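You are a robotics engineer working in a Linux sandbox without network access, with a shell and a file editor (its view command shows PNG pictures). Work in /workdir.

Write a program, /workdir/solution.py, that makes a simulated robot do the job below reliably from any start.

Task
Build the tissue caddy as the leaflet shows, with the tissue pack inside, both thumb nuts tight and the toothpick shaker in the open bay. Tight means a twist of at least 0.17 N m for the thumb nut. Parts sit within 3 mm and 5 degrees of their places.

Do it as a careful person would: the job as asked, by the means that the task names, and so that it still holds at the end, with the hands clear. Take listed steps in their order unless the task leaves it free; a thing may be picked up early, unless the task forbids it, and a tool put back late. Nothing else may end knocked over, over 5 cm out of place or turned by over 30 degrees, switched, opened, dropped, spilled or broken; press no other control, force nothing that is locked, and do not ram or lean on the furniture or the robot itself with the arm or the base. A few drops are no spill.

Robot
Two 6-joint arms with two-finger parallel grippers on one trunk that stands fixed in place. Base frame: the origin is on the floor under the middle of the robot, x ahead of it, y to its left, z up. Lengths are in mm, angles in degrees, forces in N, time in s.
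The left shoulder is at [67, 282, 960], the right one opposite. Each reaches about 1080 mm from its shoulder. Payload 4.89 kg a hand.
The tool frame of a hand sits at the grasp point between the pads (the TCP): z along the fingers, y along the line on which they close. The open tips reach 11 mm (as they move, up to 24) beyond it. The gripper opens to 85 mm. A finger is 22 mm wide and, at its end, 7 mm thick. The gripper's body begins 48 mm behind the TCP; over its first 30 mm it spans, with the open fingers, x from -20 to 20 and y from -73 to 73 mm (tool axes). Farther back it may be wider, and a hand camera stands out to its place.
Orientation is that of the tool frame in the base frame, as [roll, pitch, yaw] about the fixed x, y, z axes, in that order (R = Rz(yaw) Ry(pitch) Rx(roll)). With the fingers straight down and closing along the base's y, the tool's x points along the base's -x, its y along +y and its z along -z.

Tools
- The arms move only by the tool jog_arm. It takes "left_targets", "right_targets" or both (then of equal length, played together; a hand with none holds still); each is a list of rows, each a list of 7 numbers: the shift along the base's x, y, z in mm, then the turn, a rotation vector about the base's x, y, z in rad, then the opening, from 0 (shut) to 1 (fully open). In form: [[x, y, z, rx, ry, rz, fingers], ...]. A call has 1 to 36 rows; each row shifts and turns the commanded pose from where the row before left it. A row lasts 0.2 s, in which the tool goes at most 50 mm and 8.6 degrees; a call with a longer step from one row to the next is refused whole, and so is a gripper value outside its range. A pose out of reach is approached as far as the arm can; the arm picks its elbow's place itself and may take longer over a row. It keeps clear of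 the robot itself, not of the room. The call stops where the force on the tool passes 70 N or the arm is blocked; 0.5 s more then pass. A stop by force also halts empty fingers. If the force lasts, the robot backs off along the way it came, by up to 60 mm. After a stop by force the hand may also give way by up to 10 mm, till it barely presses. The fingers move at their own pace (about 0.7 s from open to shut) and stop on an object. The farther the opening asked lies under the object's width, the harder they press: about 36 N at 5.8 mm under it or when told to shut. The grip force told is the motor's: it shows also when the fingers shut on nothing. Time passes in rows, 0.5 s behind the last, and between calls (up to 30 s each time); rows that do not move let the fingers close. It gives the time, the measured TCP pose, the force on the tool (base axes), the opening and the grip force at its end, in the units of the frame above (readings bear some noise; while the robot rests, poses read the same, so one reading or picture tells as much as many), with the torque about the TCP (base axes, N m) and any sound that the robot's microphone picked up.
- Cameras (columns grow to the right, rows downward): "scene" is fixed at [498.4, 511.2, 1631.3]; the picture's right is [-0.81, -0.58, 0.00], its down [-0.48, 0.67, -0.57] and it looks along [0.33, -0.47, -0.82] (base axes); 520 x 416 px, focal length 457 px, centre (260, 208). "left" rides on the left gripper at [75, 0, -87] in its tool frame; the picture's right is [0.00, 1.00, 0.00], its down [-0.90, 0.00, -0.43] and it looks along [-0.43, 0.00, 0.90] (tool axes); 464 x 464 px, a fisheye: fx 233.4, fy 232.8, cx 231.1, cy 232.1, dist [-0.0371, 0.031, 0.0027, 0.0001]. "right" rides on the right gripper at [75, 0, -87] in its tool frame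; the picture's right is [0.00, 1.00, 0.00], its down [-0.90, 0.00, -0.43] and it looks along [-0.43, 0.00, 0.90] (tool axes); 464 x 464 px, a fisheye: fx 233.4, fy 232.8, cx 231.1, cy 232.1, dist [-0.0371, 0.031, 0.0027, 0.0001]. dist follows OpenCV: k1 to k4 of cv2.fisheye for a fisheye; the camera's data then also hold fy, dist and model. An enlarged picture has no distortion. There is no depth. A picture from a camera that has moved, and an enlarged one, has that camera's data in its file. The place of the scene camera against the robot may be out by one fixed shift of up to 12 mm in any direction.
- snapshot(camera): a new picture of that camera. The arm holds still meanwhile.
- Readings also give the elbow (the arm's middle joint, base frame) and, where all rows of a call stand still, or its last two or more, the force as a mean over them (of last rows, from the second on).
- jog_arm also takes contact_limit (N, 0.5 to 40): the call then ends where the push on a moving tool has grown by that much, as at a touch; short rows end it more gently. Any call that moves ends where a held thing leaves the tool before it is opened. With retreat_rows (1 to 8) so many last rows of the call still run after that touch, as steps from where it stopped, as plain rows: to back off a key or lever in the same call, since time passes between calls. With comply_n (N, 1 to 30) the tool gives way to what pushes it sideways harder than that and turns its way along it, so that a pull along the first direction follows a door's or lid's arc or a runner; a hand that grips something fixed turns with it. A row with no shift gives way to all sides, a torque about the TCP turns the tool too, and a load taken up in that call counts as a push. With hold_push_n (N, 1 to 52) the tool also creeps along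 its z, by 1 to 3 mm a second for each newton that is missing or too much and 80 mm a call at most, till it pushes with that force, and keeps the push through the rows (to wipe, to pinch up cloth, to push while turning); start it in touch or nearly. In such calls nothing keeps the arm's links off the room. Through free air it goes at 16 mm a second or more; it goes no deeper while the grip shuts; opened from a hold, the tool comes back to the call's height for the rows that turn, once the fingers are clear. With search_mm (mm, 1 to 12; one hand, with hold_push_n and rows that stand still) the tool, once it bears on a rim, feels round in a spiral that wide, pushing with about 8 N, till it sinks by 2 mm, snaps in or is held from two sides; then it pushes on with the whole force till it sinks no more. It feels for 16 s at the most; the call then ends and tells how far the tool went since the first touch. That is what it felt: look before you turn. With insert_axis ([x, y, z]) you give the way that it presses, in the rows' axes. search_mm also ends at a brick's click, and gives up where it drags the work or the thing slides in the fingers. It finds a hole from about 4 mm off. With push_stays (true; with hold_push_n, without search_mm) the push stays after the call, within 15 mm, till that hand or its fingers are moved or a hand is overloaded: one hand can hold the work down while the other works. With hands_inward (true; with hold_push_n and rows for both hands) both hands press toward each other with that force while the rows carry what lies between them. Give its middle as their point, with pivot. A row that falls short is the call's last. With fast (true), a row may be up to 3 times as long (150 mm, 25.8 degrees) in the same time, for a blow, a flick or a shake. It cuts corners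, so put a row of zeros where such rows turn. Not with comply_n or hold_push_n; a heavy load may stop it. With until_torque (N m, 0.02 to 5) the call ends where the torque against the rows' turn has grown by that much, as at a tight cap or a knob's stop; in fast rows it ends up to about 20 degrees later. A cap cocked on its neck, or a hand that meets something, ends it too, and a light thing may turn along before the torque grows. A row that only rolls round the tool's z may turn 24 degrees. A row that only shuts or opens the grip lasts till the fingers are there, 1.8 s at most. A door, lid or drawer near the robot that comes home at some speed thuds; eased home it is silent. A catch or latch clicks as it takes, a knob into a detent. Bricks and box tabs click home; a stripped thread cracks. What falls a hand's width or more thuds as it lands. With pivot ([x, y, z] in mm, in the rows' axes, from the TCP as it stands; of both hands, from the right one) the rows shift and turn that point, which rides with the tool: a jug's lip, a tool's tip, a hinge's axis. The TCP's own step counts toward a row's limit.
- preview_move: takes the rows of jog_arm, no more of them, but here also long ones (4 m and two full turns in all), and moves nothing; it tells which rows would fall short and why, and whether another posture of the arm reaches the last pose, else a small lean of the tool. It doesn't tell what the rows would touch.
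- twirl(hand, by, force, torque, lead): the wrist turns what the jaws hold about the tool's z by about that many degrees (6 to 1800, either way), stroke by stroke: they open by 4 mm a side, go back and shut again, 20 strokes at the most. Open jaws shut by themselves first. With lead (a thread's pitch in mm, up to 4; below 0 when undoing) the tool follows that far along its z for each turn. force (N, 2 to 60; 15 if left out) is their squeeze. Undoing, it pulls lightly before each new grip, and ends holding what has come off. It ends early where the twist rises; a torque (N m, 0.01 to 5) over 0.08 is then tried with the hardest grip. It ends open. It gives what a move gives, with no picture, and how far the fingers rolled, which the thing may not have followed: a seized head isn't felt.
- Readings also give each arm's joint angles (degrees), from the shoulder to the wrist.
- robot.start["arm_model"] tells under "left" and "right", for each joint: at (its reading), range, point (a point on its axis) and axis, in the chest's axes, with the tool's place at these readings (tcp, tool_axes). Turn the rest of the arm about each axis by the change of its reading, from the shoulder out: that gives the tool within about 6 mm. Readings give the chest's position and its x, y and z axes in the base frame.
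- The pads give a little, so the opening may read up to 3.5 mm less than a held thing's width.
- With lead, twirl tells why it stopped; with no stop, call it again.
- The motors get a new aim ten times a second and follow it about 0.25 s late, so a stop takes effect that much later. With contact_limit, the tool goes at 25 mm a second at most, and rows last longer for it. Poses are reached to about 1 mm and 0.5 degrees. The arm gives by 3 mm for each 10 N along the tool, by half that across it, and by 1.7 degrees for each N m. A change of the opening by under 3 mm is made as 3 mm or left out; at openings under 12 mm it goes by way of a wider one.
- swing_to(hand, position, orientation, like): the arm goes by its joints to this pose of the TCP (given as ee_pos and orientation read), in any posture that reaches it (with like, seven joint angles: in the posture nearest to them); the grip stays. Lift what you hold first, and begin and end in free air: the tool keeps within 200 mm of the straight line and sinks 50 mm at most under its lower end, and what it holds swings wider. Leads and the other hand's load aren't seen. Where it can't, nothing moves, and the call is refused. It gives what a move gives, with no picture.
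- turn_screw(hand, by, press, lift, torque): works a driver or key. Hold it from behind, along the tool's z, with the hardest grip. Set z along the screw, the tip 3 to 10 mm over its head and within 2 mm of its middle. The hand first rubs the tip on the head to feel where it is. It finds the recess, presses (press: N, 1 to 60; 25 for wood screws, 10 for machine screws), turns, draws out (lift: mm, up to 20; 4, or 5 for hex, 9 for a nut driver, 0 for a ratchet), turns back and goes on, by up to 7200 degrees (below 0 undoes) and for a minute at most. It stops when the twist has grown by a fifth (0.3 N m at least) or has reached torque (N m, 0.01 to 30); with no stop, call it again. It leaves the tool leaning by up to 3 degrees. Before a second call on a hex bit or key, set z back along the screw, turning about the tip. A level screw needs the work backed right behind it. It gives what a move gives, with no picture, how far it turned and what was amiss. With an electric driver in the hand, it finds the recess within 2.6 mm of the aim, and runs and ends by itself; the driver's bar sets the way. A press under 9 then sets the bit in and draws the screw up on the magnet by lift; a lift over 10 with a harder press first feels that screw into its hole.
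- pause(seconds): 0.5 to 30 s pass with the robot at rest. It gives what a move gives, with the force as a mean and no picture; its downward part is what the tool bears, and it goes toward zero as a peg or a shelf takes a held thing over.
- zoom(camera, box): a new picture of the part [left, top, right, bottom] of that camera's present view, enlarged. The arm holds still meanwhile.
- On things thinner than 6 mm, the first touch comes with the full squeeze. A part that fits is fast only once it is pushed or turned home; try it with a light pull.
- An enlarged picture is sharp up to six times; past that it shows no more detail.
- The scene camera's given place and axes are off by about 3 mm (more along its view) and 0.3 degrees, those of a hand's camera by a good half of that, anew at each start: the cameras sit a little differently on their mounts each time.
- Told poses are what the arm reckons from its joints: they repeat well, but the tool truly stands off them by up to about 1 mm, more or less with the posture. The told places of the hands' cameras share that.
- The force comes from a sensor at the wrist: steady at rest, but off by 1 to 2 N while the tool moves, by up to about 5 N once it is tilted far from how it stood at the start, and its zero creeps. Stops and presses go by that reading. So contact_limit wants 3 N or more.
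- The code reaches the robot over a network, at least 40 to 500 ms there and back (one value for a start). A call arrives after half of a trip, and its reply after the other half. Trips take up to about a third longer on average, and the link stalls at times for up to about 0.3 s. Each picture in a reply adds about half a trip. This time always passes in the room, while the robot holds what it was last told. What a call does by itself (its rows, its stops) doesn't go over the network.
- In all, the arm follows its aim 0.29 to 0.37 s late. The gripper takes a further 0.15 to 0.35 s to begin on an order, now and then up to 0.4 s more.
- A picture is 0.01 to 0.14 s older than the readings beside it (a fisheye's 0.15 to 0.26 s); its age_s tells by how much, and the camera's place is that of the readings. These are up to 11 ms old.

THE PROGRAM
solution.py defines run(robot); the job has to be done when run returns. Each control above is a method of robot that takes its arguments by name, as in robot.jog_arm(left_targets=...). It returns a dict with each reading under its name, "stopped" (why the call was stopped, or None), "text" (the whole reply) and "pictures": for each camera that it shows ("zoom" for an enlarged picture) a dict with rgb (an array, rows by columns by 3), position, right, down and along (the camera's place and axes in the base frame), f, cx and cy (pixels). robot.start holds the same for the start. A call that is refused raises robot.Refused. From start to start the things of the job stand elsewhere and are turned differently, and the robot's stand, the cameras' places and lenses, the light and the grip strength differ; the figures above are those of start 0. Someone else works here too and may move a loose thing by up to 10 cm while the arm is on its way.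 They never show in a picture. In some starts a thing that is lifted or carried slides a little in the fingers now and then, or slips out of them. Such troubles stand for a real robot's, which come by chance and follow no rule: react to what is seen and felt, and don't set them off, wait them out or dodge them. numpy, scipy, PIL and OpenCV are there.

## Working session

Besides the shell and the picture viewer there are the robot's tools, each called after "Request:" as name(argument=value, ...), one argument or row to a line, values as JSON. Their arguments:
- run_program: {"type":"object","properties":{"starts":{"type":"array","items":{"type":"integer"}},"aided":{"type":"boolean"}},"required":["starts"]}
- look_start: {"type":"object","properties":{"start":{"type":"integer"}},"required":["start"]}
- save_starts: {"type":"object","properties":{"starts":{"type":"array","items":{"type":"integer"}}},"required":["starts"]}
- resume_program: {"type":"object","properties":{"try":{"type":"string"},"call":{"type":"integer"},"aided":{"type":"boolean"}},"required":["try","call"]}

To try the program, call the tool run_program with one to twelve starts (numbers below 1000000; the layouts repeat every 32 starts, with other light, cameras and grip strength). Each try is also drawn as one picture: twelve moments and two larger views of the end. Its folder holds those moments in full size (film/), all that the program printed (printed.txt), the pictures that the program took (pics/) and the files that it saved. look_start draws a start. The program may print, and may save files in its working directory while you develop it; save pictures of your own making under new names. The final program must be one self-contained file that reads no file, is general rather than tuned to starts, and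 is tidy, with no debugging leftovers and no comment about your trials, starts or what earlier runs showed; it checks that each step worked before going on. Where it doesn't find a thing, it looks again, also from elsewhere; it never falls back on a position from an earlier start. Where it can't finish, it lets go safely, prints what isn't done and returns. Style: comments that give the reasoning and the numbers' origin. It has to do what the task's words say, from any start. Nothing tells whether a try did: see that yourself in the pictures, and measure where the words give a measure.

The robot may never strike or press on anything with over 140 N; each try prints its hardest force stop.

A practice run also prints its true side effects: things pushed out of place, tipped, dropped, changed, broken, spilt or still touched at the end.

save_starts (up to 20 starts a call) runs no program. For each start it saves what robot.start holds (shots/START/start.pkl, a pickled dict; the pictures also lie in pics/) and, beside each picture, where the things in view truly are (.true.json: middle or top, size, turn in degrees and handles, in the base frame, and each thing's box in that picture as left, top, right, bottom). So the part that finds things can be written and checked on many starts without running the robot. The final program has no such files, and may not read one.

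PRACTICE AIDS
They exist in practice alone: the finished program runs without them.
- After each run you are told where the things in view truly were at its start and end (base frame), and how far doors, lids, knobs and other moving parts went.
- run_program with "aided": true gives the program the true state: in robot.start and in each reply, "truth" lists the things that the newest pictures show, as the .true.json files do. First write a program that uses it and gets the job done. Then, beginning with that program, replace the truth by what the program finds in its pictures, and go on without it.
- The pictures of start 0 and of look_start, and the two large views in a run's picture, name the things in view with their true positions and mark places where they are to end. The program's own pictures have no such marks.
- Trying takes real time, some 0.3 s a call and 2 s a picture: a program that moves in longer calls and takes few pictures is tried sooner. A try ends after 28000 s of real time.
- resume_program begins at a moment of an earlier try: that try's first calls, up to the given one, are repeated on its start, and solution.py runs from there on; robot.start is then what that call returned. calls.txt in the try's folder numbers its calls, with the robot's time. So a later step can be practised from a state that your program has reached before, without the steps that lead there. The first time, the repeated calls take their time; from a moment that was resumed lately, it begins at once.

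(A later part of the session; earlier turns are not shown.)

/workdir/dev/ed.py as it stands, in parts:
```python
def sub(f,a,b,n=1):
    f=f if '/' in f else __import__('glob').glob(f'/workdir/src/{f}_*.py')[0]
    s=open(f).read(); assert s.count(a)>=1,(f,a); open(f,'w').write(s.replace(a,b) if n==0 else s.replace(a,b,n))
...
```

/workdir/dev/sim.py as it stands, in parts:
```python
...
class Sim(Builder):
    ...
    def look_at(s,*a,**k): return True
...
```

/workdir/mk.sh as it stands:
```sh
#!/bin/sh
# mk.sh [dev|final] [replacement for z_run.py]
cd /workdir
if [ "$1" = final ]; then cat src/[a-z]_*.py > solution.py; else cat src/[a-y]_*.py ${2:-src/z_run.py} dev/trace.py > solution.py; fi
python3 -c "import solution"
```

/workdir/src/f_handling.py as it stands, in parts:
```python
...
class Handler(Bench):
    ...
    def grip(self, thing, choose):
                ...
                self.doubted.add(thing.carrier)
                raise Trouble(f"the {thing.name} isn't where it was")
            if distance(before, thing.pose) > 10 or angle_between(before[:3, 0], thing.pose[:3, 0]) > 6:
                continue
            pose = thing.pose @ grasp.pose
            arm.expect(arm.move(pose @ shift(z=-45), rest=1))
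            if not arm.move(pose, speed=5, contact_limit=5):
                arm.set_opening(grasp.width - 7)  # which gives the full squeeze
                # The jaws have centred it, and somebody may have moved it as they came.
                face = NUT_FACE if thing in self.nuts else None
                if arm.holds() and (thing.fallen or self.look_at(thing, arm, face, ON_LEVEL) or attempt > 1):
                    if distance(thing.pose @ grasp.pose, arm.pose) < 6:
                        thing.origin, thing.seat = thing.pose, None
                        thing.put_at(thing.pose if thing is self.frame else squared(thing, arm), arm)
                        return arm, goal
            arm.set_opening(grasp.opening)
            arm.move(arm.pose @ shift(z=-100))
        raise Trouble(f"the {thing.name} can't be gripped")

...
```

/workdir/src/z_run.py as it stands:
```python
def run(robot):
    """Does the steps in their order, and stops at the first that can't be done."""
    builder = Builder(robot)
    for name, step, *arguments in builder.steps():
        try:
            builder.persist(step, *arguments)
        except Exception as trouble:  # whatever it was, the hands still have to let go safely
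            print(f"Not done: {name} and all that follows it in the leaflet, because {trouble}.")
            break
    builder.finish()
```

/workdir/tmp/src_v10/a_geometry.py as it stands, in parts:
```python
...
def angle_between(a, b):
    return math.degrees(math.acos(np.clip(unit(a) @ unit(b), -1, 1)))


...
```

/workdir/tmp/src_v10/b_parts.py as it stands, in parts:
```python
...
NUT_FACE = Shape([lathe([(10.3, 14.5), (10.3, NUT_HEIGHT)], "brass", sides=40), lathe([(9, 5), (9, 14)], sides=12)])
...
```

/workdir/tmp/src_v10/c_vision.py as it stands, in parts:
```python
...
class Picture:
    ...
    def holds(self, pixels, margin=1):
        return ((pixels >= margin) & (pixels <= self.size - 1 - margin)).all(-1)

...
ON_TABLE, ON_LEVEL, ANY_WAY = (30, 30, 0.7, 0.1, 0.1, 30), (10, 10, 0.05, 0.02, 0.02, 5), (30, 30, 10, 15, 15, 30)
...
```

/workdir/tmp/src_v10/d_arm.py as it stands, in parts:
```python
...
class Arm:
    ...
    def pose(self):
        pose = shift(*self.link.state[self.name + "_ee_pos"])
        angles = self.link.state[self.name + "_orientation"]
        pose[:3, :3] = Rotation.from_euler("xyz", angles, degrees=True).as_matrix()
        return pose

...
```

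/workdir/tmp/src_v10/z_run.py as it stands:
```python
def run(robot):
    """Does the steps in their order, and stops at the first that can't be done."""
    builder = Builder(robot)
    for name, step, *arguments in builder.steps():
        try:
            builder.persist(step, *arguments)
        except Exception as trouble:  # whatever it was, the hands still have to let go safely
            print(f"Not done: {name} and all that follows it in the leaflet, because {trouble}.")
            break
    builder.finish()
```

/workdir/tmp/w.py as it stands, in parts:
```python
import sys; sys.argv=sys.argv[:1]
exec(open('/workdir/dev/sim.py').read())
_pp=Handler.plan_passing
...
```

```bash
cd /workdir && cat > tmp/e.py <<'EOF'
import sys; sys.path.insert(0,'/workdir/dev')
from ed import *
sub('f','''                # The jaws have centred it, and somebody may have moved it as they came.
                face = NUT_FACE if thing in self.nuts else None
                if arm.holds() and (thing.fallen or self.look_at(thing, arm, face, ON_LEVEL) or attempt > 1):
''','''                # The jaws have centred it, and somebody may have moved it as they came. A hand that only
                # moves it about needn't look: from a steep lean it wouldn't make a nut's face out anyway.
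                face = NUT_FACE if thing in self.nuts else None
                rough = thing.fallen or face and angle_between(pose[:3, 2], -Z) > 25
                if arm.holds() and (rough or self.look_at(thing, arm, face, ON_LEVEL) or attempt > 1):
''')
EOF
python3 tmp/e.py; grep -n "class Shape" -A12 src/a_geometry.py | head -30; grep -n "__len__\|__bool__" src/*.py; sleep 400; cat tmp/out_d2.txt
```

```text
174:class Shape:
175-    """A thing made of convex pieces, with samples on the edges of those that have a colour."""
176-
177-    def __init__(self, pieces, pitch=4.0):
178-        self.pieces = pieces
179-        self.corners = np.concatenate([piece.corners for piece in pieces])
180-        self.swell = np.concatenate([[piece.radius] * len(piece.corners) for piece in pieces])
181-        self.skin = np.concatenate([self.corners] + [piece.edge_samples(9)[:, 0] for piece in pieces])
182-        self.middle = (self.corners.min(0) + self.corners.max(0)) / 2
183-        self.size = np.linalg.norm(np.ptp(self.corners, axis=0))
184-        sampled = {k: piece.edge_samples(pitch) for k, piece in enumerate(pieces) if piece.colour}
185-        self.colour = pieces[min(sampled)].colour if sampled else None
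186-        if sampled:
```

```bash
cd /workdir && for i in $(seq 50); do [ -s tmp/out_d2.txt ] && break; sleep 10; done; cat tmp/out_d2.txt
```

```text
126 ok of 128
d 720 16 FAIL there is no way to move the cross panel 7s 68 | aside tissue pack; aside shaker; dropped cross panel at [646.4  32.3 742.5] up [0. 1. 0.]; aside cross panel; drag cross panel; aside cross panel; drag cross panel; TROUBLE there is no way to move the cross panel
d 693 21 FAIL there is no way to move the cross panel 5s 53 | aside thumb nut; dropped cross panel at [882.4 -10.4 742.5] up [0. 1. 0.]; aside cross panel; drag cross panel; TROUBLE there is no way to move the cross panel
```

```bash
cd /workdir && python3 tmp/q.py "[('d',720),('d',693)]" 2>&1 | cut -c1-300; PAT=4 python3 dev/sim.py d "[720,693]" | cut -c1-500
```

```text
d 720 cross panel open 0 spots 101 w/o: {'frame': 12, 'short panel': 1}
d 693 cross panel open 0 spots 34 w/o: {'frame': 4}
d 720 16 ok 16s 260 | aside tissue pack; aside shaker; dropped cross panel at [646.4  32.3 742.5] up [0. 1. 0.]; aside cross panel; drag cross panel; aside cross panel; drag cross panel; TROUBLE there is no way to move the cross panel; aside cross panel
d 693 21 ok 15s 237 | aside thumb nut; dropped cross panel at [882.4 -10.4 742.5] up [0. 1. 0.]; aside cross panel; drag cross panel; TROUBLE there is no way to move the cross panel; aside cross panel; drag cross panel; aside cross panel
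```

View /workdir/tmp/a.png

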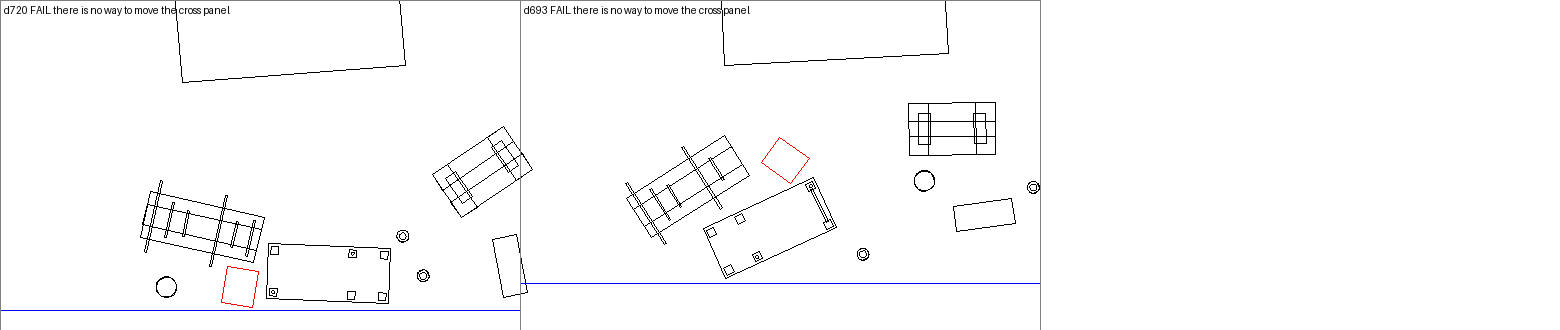

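```bash
cd /workdir && cp -r src tmp/src_v11 && ./mk.sh final && python3 dev/lint.py; awk 'length>119' solution.py | head; wc -l solution.py; grep -n "open(\|truth\|pickle\|print(" solution.py; cp solution.py tmp/final_v11.py; sed -n 1,45p solution.py
```

```text
unused run 2012
no doc gripper_shape 8
no doc __init__ 12
no doc __init__ 11
no doc __init__ 14
no doc __init__ 22
no doc misses 8
no doc choose 8
2021 solution.py
1321:def footprint(points):
1662:                for point in footprint(thing.points()):
2009:                    print(f"Not done: clearing the {arm.name} hand, because {trouble}.")
2019:            print(f"Not done: {name} and all that follows it in the leaflet, because {trouble}.")
"""Builds the tissue caddy that the leaflet shows.

The leaflet's order is: three cross panels into the frame's grooves, the tissue pack, two long and
two short panels, the lid, both thumb nuts, and the shaker into the open bay.

Things are found by colour and measured by fitting their known shapes to the hand cameras' pictures.
The frame is first slid to where both hands reach it. Each part is then measured over its seat by
both hands, lowered till it touches, and looked at once more. After any mishap the hands get clear,
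what may have moved or fallen is looked for, and the step is tried again.
"""
import dataclasses
import functools
import math
import re

import cv2
import numpy as np
from scipy.ndimage import gaussian_filter, gaussian_filter1d, map_coordinates
from scipy.optimize import least_squares
from scipy.sparse import csr_matrix
from scipy.sparse.csgraph import dijkstra
from scipy.spatial import ConvexHull
from scipy.spatial.transform import Rotation

# --------------------------------------------------------------------------------------------
# Poses are 4 x 4 matrices; lengths are in mm and angles in degrees.
# --------------------------------------------------------------------------------------------

X, Y, Z = np.eye(3)
inv = np.linalg.inv


class Trouble(Exception):
    """A step didn't work; the text says which."""


def unit(v):
    return v / np.maximum(np.linalg.norm(v, axis=-1, keepdims=True), 1e-12)


def dots(a, b):
    return (a * b).sum(-1)


def wrap(angle):
```

Request:
run_program(
  starts=[310,311,312,313,314,315,316,317,318,319,320,321],
)

```text
start 310: the program ran to its end; ended at 1189 s after 387 calls; force stops 0; side effects: none; picture: runs/049_start310/film.png
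truly, at the start (base frame, mm): caddy frame middle [797.0, 25.0, 787.0], turned 15.0 degrees; cross panel middle [818.0, 180.0, 779.0], turned 2.0 degrees; cross panel middle [815.0, 276.0, 779.0], turned 2.0 degrees; cross panel middle [813.0, 340.0, 779.0], turned 2.0 degrees; long panel middle [812.0, 372.0, 779.0], turned 2.0 degrees; long panel middle [816.0, 244.0, 779.0], turned 2.0 degrees; short panel middle [817.0, 212.0, 779.0], turned 2.0 degrees; short panel middle [814.0, 308.0, 779.0], turned 2.0 degrees; tissue pack middle [770.0, -233.0, 765.0], turned -99.0 degrees; slotted lid middle [891.0, -236.0, 756.0], turned -95.0 degrees; toothpick shaker middle [770.0, -127.0, 783.0], turned -169.0 degrees; thumb nut middle [876.0, -96.0, 747.0], turned 79.0 degrees; thumb nut middle [946.0, -93.0, 747.0], turned 177.0 degrees; lid rest middle [891.0, -236.0, 746.0], turned -95.0 degrees; panel stand middle [815.0, 276.0, 753.0], turned -88.0 degrees
truly, at the end (base frame, mm): caddy frame middle [752.0, 20.0, 787.0], turned 14.0 degrees; cross panel middle [796.0, 31.0, 787.0], turned -76.0 degrees; cross panel middle [651.0, -6.0, 787.0], turned -75.0 degrees; cross panel middle [854.0, 46.0, 787.0], turned -75.0 degrees; long panel middle [733.0, -26.0, 787.0], turned 14.0 degrees; long panel middle [714.0, 51.0, 787.0], turned 14.0 degrees; short panel middle [835.0, 0.0, 787.0], turned 15.0 degrees; short panel middle [815.0, 78.0, 787.0], turned 15.0 degrees; tissue pack middle [723.0, 12.0, 781.0], turned -166.0 degrees; slotted lid middle [723.0, 12.0, 822.0], turned -165.0 degrees; toothpick shaker middle [825.0, 38.0, 799.0], turned -175.0 degrees; thumb nut middle [660.0, -45.0, 833.0], turned 53.0 degrees; thumb nut middle [785.0, 70.0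, 833.0], turned -143.0 degrees; panel stand middle [815.0, 276.0, 753.0], turned -88.0 degrees

start 311: the program ran to its end; ended at 1112 s after 417 calls; force stops 0; side effects: none; picture: runs/049_start311/film.png
truly, at the start (base frame, mm): caddy frame middle [887.0, -71.0, 787.0], turned 96.0 degrees; cross panel middle [873.0, 145.0, 779.0], turned 2.0 degrees; cross panel middle [870.0, 241.0, 779.0], turned 2.0 degrees; cross panel middle [868.0, 305.0, 779.0], turned 2.0 degrees; long panel middle [867.0, 337.0, 779.0], turned 2.0 degrees; long panel middle [871.0, 209.0, 779.0], turned 2.0 degrees; short panel middle [872.0, 177.0, 779.0], turned 2.0 degrees; short panel middle [869.0, 273.0, 779.0], turned 2.0 degrees; tissue pack middle [767.0, -293.0, 765.0], turned 42.0 degrees; slotted lid middle [989.0, -329.0, 756.0], turned -102.0 degrees; toothpick shaker middle [761.0, 20.0, 783.0], turned 108.0 degrees; thumb nut middle [678.0, -23.0, 747.0], turned -136.0 degrees; thumb nut middle [680.0, 63.0, 747.0], turned -16.0 degrees; lid rest middle [989.0, -329.0, 746.0], turned -102.0 degrees
truly, at the end (base frame, mm): caddy frame middle [776.0, -25.0, 787.0], turned 64.0 degrees; cross panel middle [797.0, 15.0, 787.0], turned -26.0 degrees; cross panel middle [731.0, -119.0, 787.0], turned -26.0 degrees; cross panel middle [823.0, 69.0, 787.0], turned -26.0 degrees; long panel middle [799.0, -70.0, 787.0], turned 64.0 degrees; long panel middle [728.0, -34.0, 787.0], turned 64.0 degrees; short panel middle [845.0, 24.0, 787.0], turned 64.0 degrees; short panel middle [774.0, 59.0, 787.0], turned 64.0 degrees; tissue pack middle [763.0, -52.0, 781.0], turned 64.0 degrees; slotted lid middle [764.0, -52.0, 822.0], turned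 -116.0 degrees; toothpick shaker middle [811.0, 42.0, 799.0], turned -165.0 degrees; thumb nut middle [766.0, -137.0, 833.0], turned -9.0 degrees; thumb nut middle [760.0, 33.0, 833.0], turned 70.0 degrees

start 312: the program ran to its end; ended at 1028 s after 371 calls; force stops 0; side effects: none; picture: runs/049_start312/film.png
truly, at the start (base frame, mm): caddy frame middle [873.0, -83.0, 787.0], turned -81.0 degrees; cross panel middle [843.0, 152.0, 779.0], turned 9.0 degrees; cross panel middle [828.0, 247.0, 779.0], turned 9.0 degrees; cross panel middle [819.0, 310.0, 779.0], turned 9.0 degrees; long panel middle [814.0, 342.0, 779.0], turned 9.0 degrees; long panel middle [833.0, 215.0, 779.0], turned 9.0 degrees; short panel middle [838.0, 184.0, 779.0], turned 9.0 degrees; short panel middle [823.0, 279.0, 779.0], turned 9.0 degrees; tissue pack middle [738.0, -361.0, 765.0], turned -6.0 degrees; slotted lid middle [882.0, -320.0, 756.0], turned -82.0 degrees; toothpick shaker middle [688.0, 11.0, 783.0], turned -133.0 degrees; thumb nut middle [714.0, -166.0, 747.0], turned -142.0 degrees; thumb nut middle [718.0, -227.0, 747.0], turned -149.0 degrees; lid rest middle [882.0, -320.0, 746.0], turned -82.0 degrees; panel stand middle [828.0, 247.0, 753.0], turned -81.0 degrees
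truly, at the end (base frame, mm): caddy frame middle [766.0, -16.0, 787.0], turned -108.0 degrees; cross panel middle [798.0, 84.0, 787.0], turned -18.0 degrees; cross panel middle [752.0, -59.0, 787.0], turned -18.0 degrees; cross panel middle [734.0, -116.0, 787.0], turned -18.0 degrees; long panel middle [736.0, 24.0, 787.0], turned -108.0 degrees; long panel middle [812.0, 0.0, 787.0], turned -108.0 degrees; short panel middle [704.0, -76.0, 787.0], turned -108.0 degrees; short panel middle [780.0, -101.0, 787.0], turned -108.0 degrees; tissue pack middle [774.0, 13.0, 781.0], turned 72.0 degrees; slotted lid middle [774.0, 13.0, 822.0], turned 72.0 degrees; toothpick shaker middle [741.0, -89.0, 799.0], turned 172.0 degrees; thumb nut middle [760.0, 96.0, 833.0], turned -53.0 degrees; thumb nut middle [790.0, -71.0, 833.0], turned -33.0 degrees; panel stand middle [828.0, 247.0, 753.0], turned -81.0 degrees; lid rest middle [881.0, -320.0, 746.0], turned -82.0 degrees

start 313: the program ran to its end; ended at 999 s after 362 calls; force stops 0; side effects: none; picture: runs/049_start313/film.png
truly, at the start (base frame, mm): caddy frame middle [811.0, -7.0, 787.0], turned 177.0 degrees; cross panel middle [775.0, 198.0, 779.0], turned 1.0 degrees; cross panel middle [773.0, 294.0, 779.0], turned 1.0 degrees; cross panel middle [771.0, 358.0, 779.0], turned 1.0 degrees; long panel middle [770.0, 390.0, 779.0], turned 1.0 degrees; long panel middle [773.0, 262.0, 779.0], turned 1.0 degrees; short panel middle [774.0, 230.0, 779.0], turned 1.0 degrees; short panel middle [772.0, 326.0, 779.0], turned 1.0 degrees; tissue pack middle [700.0, -236.0, 765.0], turned 146.0 degrees; slotted lid middle [924.0, -247.0, 756.0], turned -112.0 degrees; toothpick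 shaker middle [609.0, 55.0, 783.0], turned -14.0 degrees; thumb nut middle [894.0, 153.0, 747.0], turned 163.0 degrees; thumb nut middle [670.0, -107.0, 747.0], turned 48.0 degrees; panel stand middle [773.0, 294.0, 753.0], turned -89.0 degrees
truly, at the end (base frame, mm): caddy frame middle [760.0, 7.0, 787.0], turned 108.0 degrees; cross panel middle [747.0, 50.0, 787.0], turned 18.0 degrees; cross panel middle [793.0, -93.0, 787.0], turned 18.0 degrees; cross panel middle [728.0, 107.0, 787.0], turned 18.0 degrees; long panel middle [807.0, -9.0, 787.0], turned -72.0 degrees; long panel middle [731.0, -34.0, 787.0], turned -72.0 degrees; short panel middle [775.0, 90.0, 787.0], turned -72.0 degrees; short panel middle [699.0, 65.0, 787.0], turned -72.0 degrees; tissue pack middle [768.0, -22.0, 781.0], turned -71.0 degrees; slotted lid middle [770.0, -22.0, 822.0], turned -72.0 degrees; toothpick shaker middle [736.0, 77.0, 799.0], turned -84.0 degrees; thumb nut middle [708.0, 38.0, 833.0], turned -112.0 degrees; thumb nut middle [830.0, -80.0, 833.0], turned 144.0 degrees; panel stand middle [773.0, 293.0, 753.0], turned -89.0 degrees

start 314: the program ran to its end; ended at 1343 s after 444 calls; force stops 0; side effects: none; picture: runs/049_start314/film.png
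truly, at the start (base frame, mm): caddy frame middle [880.0, -4.0, 787.0], turned -96.0 degrees; cross panel middle [825.0, 242.0, 779.0], turned -28.0 degrees; cross panel middle [871.0, 326.0, 779.0], turned -28.0 degrees; cross panel middle [901.0, 383.0, 779.0], turned -28.0 degrees; long panel middle [916.0, 411.0, 779.0], turned -28.0 degrees; long panel middle [855.0, 298.0, 779.0], turned -28.0 degrees; short panel middle [840.0, 270.0, 779.0], turned -28.0 degrees; short panel middle [886.0, 354.0, 779.0], turned -28.0 degrees; tissue pack middle [716.0, -169.0, 765.0], turned -82.0 degrees; slotted lid middle [846.0, -253.0, 756.0], turned -84.0 degrees; toothpick shaker middle [656.0, 189.0, 783.0], turned -14.0 degrees; thumb nut middle [725.0, -18.0, 747.0], turned -28.0 degrees; thumb nut middle [714.0, 121.0, 747.0], turned 15.0 degrees; panel stand middle [871.0, 326.0, 753.0], turned -118.0 degrees; lid rest middle [846.0, -253.0, 746.0], turned -84.0 degrees
truly, at the end (base frame, mm): caddy frame middle [779.0, 46.0, 787.0], turned -89.0 degrees; cross panel middle [780.0, 2.0, 787.0], turned 1.0 degrees; cross panel middle [777.0, 151.0, 787.0], turned 1.0 degrees; cross panel middle [781.0, -58.0, 787.0], turned 1.0 degrees; long panel middle [818.0, 78.0, 787.0], turned -89.0 degrees; long panel middle [738.0, 77.0, 787.0], turned -89.0 degrees; short panel middle [740.0, -29.0, 787.0], turned -89.0 degrees; short panel middle [820.0, -27.0, 787.0], turned -89.0 degrees; tissue pack middle [778.0, 76.0, 781.0], turned -89.0 degrees; slotted lid middle [778.0, 77.0, 822.0], turned 91.0 degrees; toothpick shaker middle [656.0, 189.0, 783.0], turned -14.0 degrees; thumb nut middle [747.0, -97.0, 751.0], turned 102.0 degrees; thumb nut middle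 [736.0, 151.0, 833.0], turned 50.0 degrees; panel stand middle [870.0, 325.0, 753.0], turned -118.0 degrees; lid rest middle [847.0, -253.0, 746.0], turned -84.0 degrees
Not done: the thumb nuts and all that follows it in the leaflet, because there is no way to move the thumb nut.

start 315: the program ran to its end; ended at 1302 s after 436 calls; force stops 0; side effects: none; picture: runs/049_start315/film.png
truly, at the start (base frame, mm): caddy frame middle [801.0, -122.0, 787.0], turned 9.0 degrees; cross panel middle [894.0, 107.0, 779.0], turned -15.0 degrees; cross panel middle [918.0, 200.0, 779.0], turned -15.0 degrees; cross panel middle [934.0, 262.0, 779.0], turned -15.0 degrees; long panel middle [942.0, 293.0, 779.0], turned -15.0 degrees; long panel middle [910.0, 169.0, 779.0], turned -15.0 degrees; short panel middle [902.0, 138.0, 779.0], turned -15.0 degrees; short panel middle [926.0, 231.0, 779.0], turned -15.0 degrees; tissue pack middle [725.0, -364.0, 765.0], turned -165.0 degrees; slotted lid middle [882.0, -316.0, 756.0], turned -95.0 degrees; toothpick shaker middle [798.0, 284.0, 783.0], turned -66.0 degrees; thumb nut middle [969.0, -66.0, 747.0], turned -157.0 degrees; thumb nut middle [855.0, 51.0, 747.0], turned -13.0 degrees; panel stand middle [918.0, 200.0, 753.0], turned -105.0 degrees; lid rest middle [882.0, -316.0, 746.0], turned -95.0 degrees
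truly, at the end (base frame, mm): caddy frame middle [743.0, -86.0, 787.0], turned 57.0 degrees; cross panel middle [686.0, -174.0, 787.0], turned -33.0 degrees; cross panel middle [768.0, -49.0, 787.0], turned -33.0 degrees; cross panel middle [801.0, 1.0, 787.0], turned -33.0 degrees; long panel middle [693.0, -90.0, 787.0], turned 57.0 degrees; long panel middle [760.0, -133.0, 787.0], turned 57.0 degrees; short panel middle [818.0, -45.0, 787.0], turned 57.0 degrees; short panel middle [751.0, -2.0, 787.0], turned 57.0 degrees; tissue pack middle [727.0, -112.0, 781.0], turned -123.0 degrees; slotted lid middle [727.0, -112.0, 822.0], turned -123.0 degrees; toothpick shaker middle [785.0, -23.0, 799.0], turned -41.0 degrees; thumb nut middle [719.0, -196.0, 833.0], turned -62.0 degrees; thumb nut middle [734.0, -27.0, 833.0], turned 37.0 degrees

start 316: the program ran to its end; ended at 1735 s after 567 calls; force stops 0; side effects: none; picture: runs/049_start316/film.png
truly, at the start (base frame, mm): caddy frame middle [930.0, -23.0, 787.0], turned 98.0 degrees; cross panel middle [809.0, 146.0, 779.0], turned -13.0 degrees; cross panel middle [831.0, 240.0, 779.0], turned -13.0 degrees; cross panel middle [845.0, 302.0, 779.0], turned -13.0 degrees; long panel middle [852.0, 333.0, 779.0], turned -13.0 degrees; long panel middle [824.0, 209.0, 779.0], turned -13.0 degrees; short panel middle [816.0, 177.0, 779.0], turned -13.0 degrees; short panel middle [838.0, 271.0, 779.0], turned -13.0 degrees; tissue pack middle [826.0, -259.0, 765.0], turned 55.0 degrees; slotted lid middle [953.0, -299.0, 756.0], turned -88.0 degrees; toothpick shaker middle [812.0, -89.0, 783.0], turned -153.0 degrees; thumb nut middle [782.0, -17.0, 747.0], turned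 -145.0 degrees; thumb nut middle [742.0, 42.0, 747.0], turned 94.0 degrees; panel stand middle [831.0, 240.0, 753.0], turned -103.0 degrees; lid rest middle [953.0, -299.0, 746.0], turned -88.0 degrees
truly, at the end (base frame, mm): caddy frame middle [771.0, -25.0, 787.0], turned 82.0 degrees; cross panel middle [786.0, 79.0, 787.0], turned -8.0 degrees; cross panel middle [756.0, -128.0, 787.0], turned -8.0 degrees; cross panel middle [778.0, 20.0, 787.0], turned -8.0 degrees; long panel middle [727.0, -49.0, 787.0], turned -98.0 degrees; long panel middle [806.0, -60.0, 787.0], turned -98.0 degrees; short panel middle [821.0, 43.0, 787.0], turned -98.0 degrees; short panel middle [742.0, 55.0, 787.0], turned -98.0 degrees; tissue pack middle [766.0, -54.0, 781.0], turned 82.0 degrees; slotted lid middle [767.0, -54.0, 822.0], turned 82.0 degrees; toothpick shaker middle [782.0, 51.0, 799.0], turned -18.0 degrees; thumb nut middle [737.0, 26.0, 833.0], turned -116.0 degrees; thumb nut middle [795.0, -134.0, 833.0], turned -172.0 degrees; panel stand middle [831.0, 241.0, 753.0], turned -103.0 degrees

start 317: the program ran to its end; ended at 1094 s after 375 calls; force stops 0; side effects: none; picture: runs/049_start317/film.png
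truly, at the start (base frame, mm): caddy frame middle [744.0, -116.0, 787.0], turned 11.0 degrees; cross panel middle [921.0, 102.0, 779.0], turned 3.0 degrees; cross panel middle [917.0, 198.0, 779.0], turned 3.0 degrees; cross panel middle [914.0, 262.0, 779.0], turned 3.0 degrees; long panel middle [913.0, 294.0, 779.0], turned 3.0 degrees; long panel middle [918.0, 166.0, 779.0], turned 3.0 degrees; short panel middle [920.0, 134.0, 779.0], turned 3.0 degrees; short panel middle [916.0, 230.0, 779.0], turned 3.0 degrees; tissue pack middle [738.0, -315.0, 765.0], turned -100.0 degrees; slotted lid middle [905.0, -356.0, 756.0], turned -91.0 degrees; toothpick shaker middle [717.0, 145.0, 783.0], turned -122.0 degrees; thumb nut middle [765.0, 70.0, 747.0], turned 155.0 degrees; thumb nut middle [642.0, -245.0, 747.0], turned -43.0 degrees; panel stand middle [917.0, 198.0, 753.0], turned -87.0 degrees; lid rest middle [905.0, -356.0, 746.0], turned -91.0 degrees
truly, at the end (base frame, mm): caddy frame middle [726.0, -97.0, 787.0], turned 57.0 degrees; cross panel middle [751.0, -60.0, 787.0], turned -33.0 degrees; cross panel middle [669.0, -185.0, 787.0], turned -33.0 degrees; cross panel middle [784.0, -10.0, 787.0], turned -33.0 degrees; long panel middle [743.0, -144.0, 787.0], turned 57.0 degrees; long panel middle [676.0, -101.0, 787.0], turned 57.0 degrees; short panel middle [801.0, -56.0, 787.0], turned 57.0 degrees; short panel middle [734.0, -12.0, 787.0], turned 57.0 degrees; tissue pack middle [710.0, -122.0, 781.0], turned -123.0 degrees; slotted lid middle [710.0, -123.0, 822.0], turned 57.0 degrees; toothpick shaker middle [769.0, -35.0, 799.0], turned -65.0 degrees; thumb nut middle [717.0, -37.0, 833.0], turned -139.0 degrees; thumb nut middle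 [702.0, -207.0, 833.0], turned 55.0 degrees

start 318: the program ran to its end; ended at 1192 s after 418 calls; force stops 0; side effects: none; picture: runs/049_start318/film.png
truly, at the start (base frame, mm): caddy frame middle [877.0, -24.0, 787.0], turned -92.0 degrees; cross panel middle [728.0, 176.0, 779.0], turned -28.0 degrees; cross panel middle [773.0, 260.0, 779.0], turned -28.0 degrees; cross panel middle [803.0, 317.0, 779.0], turned -28.0 degrees; long panel middle [818.0, 345.0, 779.0], turned -28.0 degrees; long panel middle [758.0, 232.0, 779.0], turned -28.0 degrees; short panel middle [743.0, 204.0, 779.0], turned -28.0 degrees; short panel middle [788.0, 289.0, 779.0], turned -28.0 degrees; tissue pack middle [744.0, -296.0, 765.0], turned 167.0 degrees; slotted lid middle [889.0, -294.0, 756.0], turned -89.0 degrees; toothpick shaker middle [753.0, -69.0, 783.0], turned 8.0 degrees; thumb nut middle [1009.0, 174.0, 747.0], turned -91.0 degrees; thumb nut middle [971.0, -111.0, 747.0], turned -90.0 degrees; panel stand middle [773.0, 260.0, 753.0], turned -118.0 degrees; lid rest middle [889.0, -294.0, 746.0], turned -89.0 degrees
truly, at the end (base frame, mm): caddy frame middle [772.0, -24.0, 787.0], turned -114.0 degrees; cross panel middle [815.0, 72.0, 787.0], turned -23.0 degrees; cross panel middle [754.0, -65.0, 787.0], turned -24.0 degrees; cross panel middle [730.0, -120.0, 787.0], turned -24.0 degrees; long panel middle [748.0, 19.0, 787.0], turned 66.0 degrees; long panel middle [821.0, -12.0, 787.0], turned 66.0 degrees; short panel middle [706.0, -77.0, 787.0], turned -114.0 degrees; short panel middle [779.0, -109.0, 787.0], turned -114.0 degrees; tissue pack middle [784.0, 4.0, 781.0], turned -114.0 degrees; slotted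 lid middle [785.0, 4.0, 822.0], turned 66.0 degrees; toothpick shaker middle [743.0, -93.0, 799.0], turned -114.0 degrees; thumb nut middle [778.0, 88.0, 833.0], turned 24.0 degrees; thumb nut middle [791.0, -81.0, 833.0], turned -4.0 degrees; panel stand middle [773.0, 260.0, 753.0], turned -118.0 degrees

start 319: the program ran to its end; ended at 1392 s after 421 calls; force stops 0; side effects: none; picture: runs/049_start319/film.png
truly, at the start (base frame, mm): caddy frame middle [864.0, -64.0, 787.0], turned -103.0 degrees; cross panel middle [908.0, 118.0, 779.0], turned -11.0 degrees; cross panel middle [925.0, 213.0, 779.0], turned -11.0 degrees; cross panel middle [937.0, 275.0, 779.0], turned -11.0 degrees; long panel middle [943.0, 307.0, 779.0], turned -11.0 degrees; long panel middle [920.0, 181.0, 779.0], turned -11.0 degrees; short panel middle [914.0, 150.0, 779.0], turned -11.0 degrees; short panel middle [931.0, 244.0, 779.0], turned -11.0 degrees; tissue pack middle [732.0, -321.0, 765.0], turned -99.0 degrees; slotted lid middle [931.0, -338.0, 756.0], turned -64.0 degrees; toothpick shaker middle [996.0, -118.0, 783.0], turned -7.0 degrees; thumb nut middle [711.0, -71.0, 747.0], turned -43.0 degrees; thumb nut middle [1010.0, -60.0, 747.0], turned 162.0 degrees; panel stand middle [925.0, 213.0, 753.0], turned -101.0 degrees; lid rest middle [931.0, -338.0, 746.0], turned -64.0 degrees
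truly, at the end (base frame, mm): caddy frame middle [779.0, 56.0, 787.0], turned -72.0 degrees; cross panel middle [792.0, 14.0, 787.0], turned 19.0 degrees; cross panel middle [746.0, 157.0, 787.0], turned 18.0 degrees; cross panel middle [812.0, -43.0, 787.0], turned 19.0 degrees; long panel middle [731.0, 73.0, 787.0], turned -72.0 degrees; long panel middle [807.0, 98.0, 787.0], turned -71.0 degrees; short panel middle [765.0, -27.0, 787.0], turned -72.0 degrees; short panel middle [840.0, -1.0, 787.0], turned -72.0 degrees; tissue pack middle [769.0, 84.0, 781.0], turned -72.0 degrees; slotted lid middle [769.0, 85.0, 822.0], turned -72.0 degrees; toothpick shaker middle [802.0, -14.0, 799.0], turned 55.0 degrees; thumb nut middle [707.0, 143.0, 833.0], turned 90.0 degrees; thumb nut middle [831.0, 26.0, 833.0], turned -82.0 degrees

start 320: the program ran to its end; ended at 1178 s after 431 calls; force stops 0; side effects: none; picture: runs/049_start320/film.png
truly, at the start (base frame, mm): caddy frame middle [848.0, 42.0, 787.0], turned -98.0 degrees; cross panel middle [905.0, 253.0, 779.0], turned 13.0 degrees; cross panel middle [884.0, 346.0, 779.0], turned 13.0 degrees; cross panel middle [870.0, 409.0, 779.0], turned 13.0 degrees; long panel middle [863.0, 440.0, 779.0], turned 13.0 degrees; long panel middle [891.0, 315.0, 779.0], turned 13.0 degrees; short panel middle [898.0, 284.0, 779.0], turned 13.0 degrees; short panel middle [877.0, 378.0, 779.0], turned 13.0 degrees; tissue pack middle [686.0, -110.0, 765.0], turned -141.0 degrees; slotted lid middle [875.0, -266.0, 756.0], turned -62.0 degrees; toothpick shaker middle [1000.0, 28.0, 783.0], turned 18.0 degrees; thumb nut middle [711.0, 244.0, 747.0], turned -73.0 degrees; thumb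 nut middle [946.0, -32.0, 747.0], turned -94.0 degrees; panel stand middle [884.0, 346.0, 753.0], turned -77.0 degrees; lid rest middle [875.0, -266.0, 746.0], turned -62.0 degrees
truly, at the end (base frame, mm): caddy frame middle [783.0, 51.0, 787.0], turned -74.0 degrees; cross panel middle [795.0, 7.0, 787.0], turned 16.0 degrees; cross panel middle [754.0, 151.0, 787.0], turned 16.0 degrees; cross panel middle [812.0, -50.0, 787.0], turned 16.0 degrees; long panel middle [736.0, 69.0, 787.0], turned -74.0 degrees; long panel middle [813.0, 89.0, 787.0], turned -74.0 degrees; short panel middle [765.0, -32.0, 787.0], turned -74.0 degrees; short panel middle [842.0, -11.0, 787.0], turned -74.0 degrees; tissue pack middle [774.0, 79.0, 781.0], turned -75.0 degrees; slotted lid middle [775.0, 80.0, 822.0], turned 106.0 degrees; toothpick shaker middle [803.0, -21.0, 799.0], turned 55.0 degrees; thumb nut middle [716.0, 141.0, 833.0], turned 63.0 degrees; thumb nut middle [834.0, 18.0, 833.0], turned 13.0 degrees; panel stand middle [884.0, 346.0, 753.0], turned -77.0 degrees

start 321: the program ran to its end; ended at 1309 s after 399 calls; force stops 0; side effects: none; picture: runs/049_start321/film.png
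truly, at the start (base frame, mm): caddy frame middle [879.0, -28.0, 787.0], turned -86.0 degrees; cross panel middle [871.0, 187.0, 779.0], turned -24.0 degrees; cross panel middle [910.0, 275.0, 779.0], turned -24.0 degrees; cross panel middle [936.0, 333.0, 779.0], turned -24.0 degrees; long panel middle [949.0, 362.0, 779.0], turned -24.0 degrees; long panel middle [897.0, 246.0, 779.0], turned -24.0 degrees; short panel middle [884.0, 216.0, 779.0], turned -24.0 degrees; short panel middle [923.0, 304.0, 779.0], turned -24.0 degrees; tissue pack middle [787.0, -246.0, 765.0], turned -93.0 degrees; slotted lid middle [933.0, -326.0, 756.0], turned -58.0 degrees; toothpick shaker middle [751.0, -19.0, 783.0], turned 64.0 degrees; thumb nut middle [689.0, 90.0, 747.0], turned -146.0 degrees; thumb nut middle [985.0, 17.0, 747.0], turned 95.0 degrees; lid rest middle [933.0, -326.0, 746.0], turned -58.0 degrees; panel stand middle [910.0, 275.0, 753.0], turned -114.0 degrees
truly, at the end (base frame, mm): caddy frame middle [771.0, -7.0, 787.0], turned -110.0 degrees; cross panel middle [757.0, -50.0, 787.0], turned -19.0 degrees; cross panel middle [808.0, 91.0, 787.0], turned -20.0 degrees; cross panel middle [736.0, -106.0, 787.0], turned -20.0 degrees; long panel middle [744.0, 34.0, 787.0], turned -110.0 degrees; long panel middle [820.0, 8.0, 787.0], turned -110.0 degrees; short panel middle [708.0, -65.0, 787.0], turned -110.0 degrees; short panel middle [784.0, -90.0, 787.0], turned -110.0 degrees; tissue pack middle [782.0, 21.0, 781.0], turned -110.0 degrees; slotted lid middle [781.0, 22.0, 822.0], turned 70.0 degrees; toothpick shaker middle [746.0, -77.0, 799.0], turned 128.0 degrees; thumb nut middle [770.0, 105.0, 833.0], turned -21.0 degrees; thumb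 nut middle [794.0, -63.0, 833.0], turned -152.0 degrees
```

View /workdir/runs/049_start314/film.png

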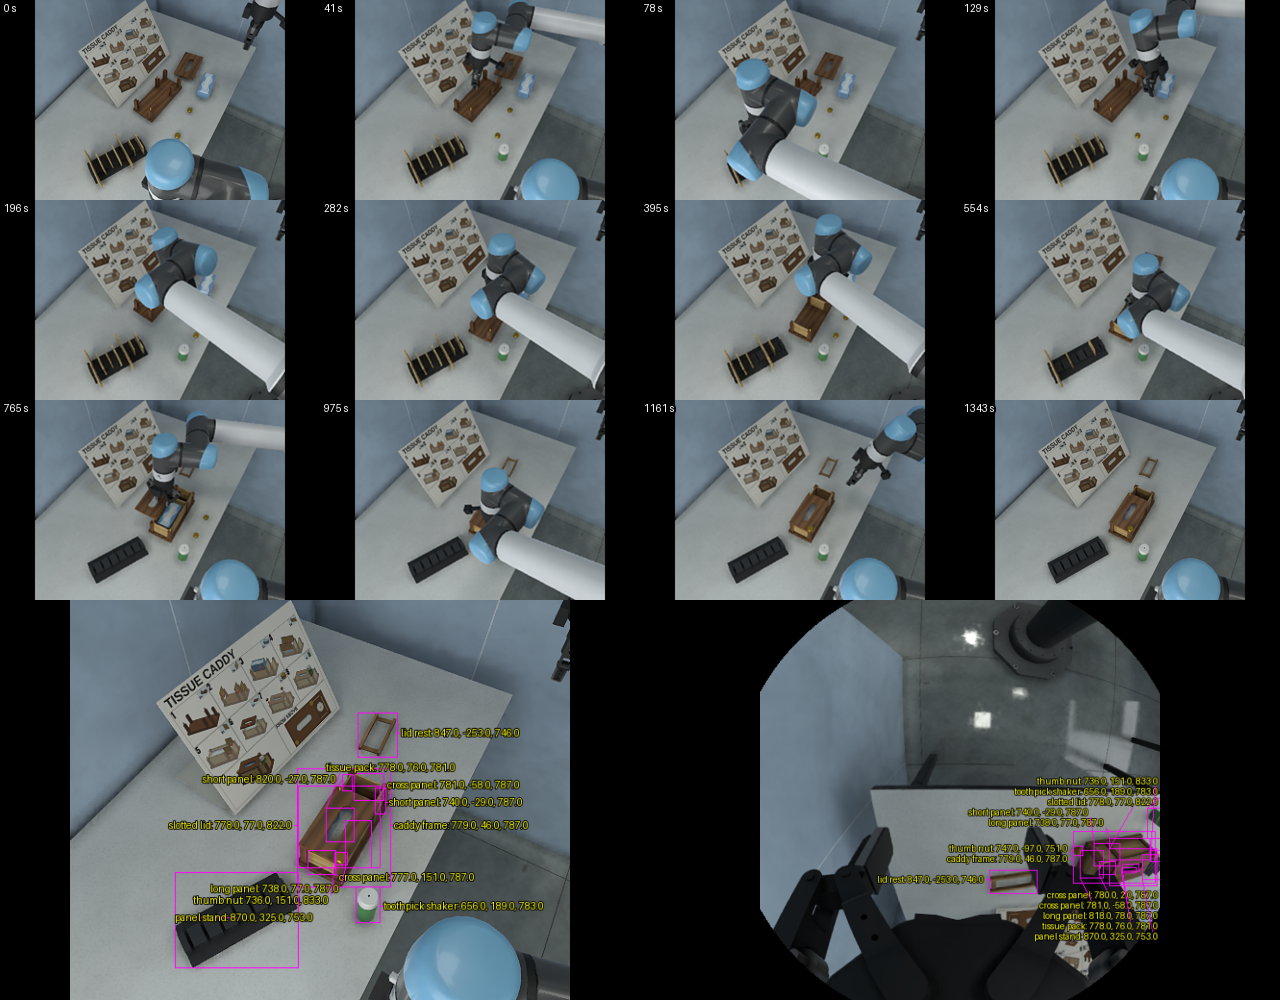

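```bash
cd /workdir && cat tmp/sheet.py; ls runs/049_start314/pics | grep png | tail -n 62 | tr '\n' ' '; sed -n '280,345p' runs/049_start314/calls.txt | tr '\n' ';'
```

```text
from PIL import Image, ImageDraw
import glob,sys
r=sys.argv[1]; lo,hi=int(sys.argv[2]),int(sys.argv[3]); W=int(sys.argv[4]) if len(sys.argv)>4 else 200
ps=[p for p in sorted(glob.glob(f'runs/{r}/pics/*zoom.png')) if lo<=int(p.split('/')[-1][:3])<=hi]
C=1600//W; im=Image.new('RGB',(W*C,W*-(-len(ps)//C)),'white'); d=ImageDraw.Draw(im)
for i,f in enumerate(ps):
    im.paste(Image.open(f).convert('RGB').resize((W,W),Image.LANCZOS),(W*(i%C),W*(i//C))); d.text((W*(i%C)+3,W*(i//C)+3),f[-12:-9],fill='yellow')
im.save('tmp/a.png')
292_zoom.png 294_zoom.png 298_zoom.png 302_zoom.png 303_zoom.png 312_zoom.png 316_zoom.png 318_zoom.png 322_zoom.png 327_zoom.png 328_zoom.png 336_zoom.png 341_zoom.png 344_zoom.png 348_zoom.png 352_zoom.png 353_zoom.png 362_zoom.png 365_zoom.png 369_zoom.png 373_zoom.png 383_zoom.png 399_zoom.png 403_zoom.png 407_zoom.png 411_zoom.png 413_zoom.png 418_zoom.png 420_zoom.png 423_zoom.png 425_zoom.png 428_zoom.png 430_zoom.png 432_zoom.png 435_zoom.png 437_zoom.png 440_zoom.png 442_zoom.png 444_zoom.png 447_zoom.png 449_zoom.png 452_zoom.png 454_zoom.png 457_zoom.png 459_zoom.png 461_zoom.png 463_zoom.png 466_zoom.png 469_zoom.png 471_zoom.png 474_zoom.png 476_zoom.png 478_zoom.png 480_zoom.png 482_zoom.png 486_zoom.png 488_zoom.png 491_zoom.png 493_zoom.png 495_zoom.png 497_zoom.png 499_zoom.png 280 698.1 s jog_arm;281 698.5 s zoom;282 699.0 s zoom;283 702.3 s jog_arm;284 704.9 s jog_arm;285 706.8 s jog_arm;286 708.6 s jog_arm;287 710.5 s jog_arm;288 717.0 s jog_arm;289 722.0 s jog_arm;290 722.4 s zoom;291 724.5 s jog_arm;292 726.0 s jog_arm;293 727.8 s jog_arm;294 728.2 s zoom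;295 732.4 s jog_arm;296 736.1 s jog_arm;297 736.6 s zoom;298 738.7 s jog_arm;299 742.0 s jog_arm;300 744.0 s jog_arm;301 744.5 s zoom;302 746.7 s jog_arm;303 754.2 s jog_arm;304 759.2 s jog_arm;305 759.7 s zoom;306 760.3 s zoom;307 764.9 s jog_arm;308 768.5 s jog_arm;309 770.3 s jog_arm;310 776.1 s jog_arm;311 778.0 s jog_arm;312 779.4 s jog_arm;313 781.2 s jog_arm;314 781.6 s zoom;315 788.7 s jog_arm;316 791.9 s jog_arm;317 792.4 s zoom;318 794.4 s jog_arm;319 797.6 s jog_arm;320 800.4 s jog_arm;321 800.8 s zoom;322 803.6 s jog_arm;323 810.7 s jog_arm;324 811.0 s zoom;325 813.2 s jog_arm;326 815.0 s jog_arm;327 817.2 s jog_arm;328 825.1 s jog_arm;329 827.7 s jog_arm;330 829.2 s jog_arm;331 831.1 s jog_arm;332 832.6 s jog_arm;333 837.7 s jog_arm;334 838.1 s zoom;335 840.2 s jog_arm;336 842.5 s jog_arm;337 908.6 s twirl;338 910.0 s jog_arm;339 911.5 s jog_arm;340 975.4 s twirl;341 976.9 s jog_arm;342 978.4 s jog_arm;343 1002.0 s twirl;344 1003.5 s jog_arm;345 1005.0 s jog_arm;
```

```bash
cd /workdir && sed -n '345,380p' runs/049_start314/calls.txt | tr '\n' ';'; python3 tmp/sheet.py 049_start314 395 470 260
```

```text
345 1005.0 s jog_arm;346 1010.2 s jog_arm;347 1014.1 s jog_arm;348 1014.5 s zoom;349 1016.5 s jog_arm;350 1019.5 s jog_arm;351 1021.5 s jog_arm;352 1022.0 s zoom;353 1024.1 s jog_arm;354 1031.4 s jog_arm;355 1031.8 s zoom;356 1034.5 s jog_arm;357 1040.0 s jog_arm;358 1043.8 s jog_arm;359 1044.3 s zoom;360 1049.5 s jog_arm;361 1049.9 s zoom;362 1054.1 s jog_arm;363 1056.5 s jog_arm;364 1059.2 s jog_arm;365 1063.1 s jog_arm;366 1063.5 s zoom;367 1068.8 s jog_arm;368 1069.1 s zoom;369 1073.2 s jog_arm;370 1076.7 s jog_arm;371 1077.1 s zoom;372 1082.4 s jog_arm;373 1082.8 s zoom;374 1098.6 s jog_arm;375 1099.0 s zoom;376 1105.6 s jog_arm;377 1106.0 s zoom;378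 1111.8 s jog_arm;379 1112.2 s zoom;380 1120.9 s jog_arm;
```

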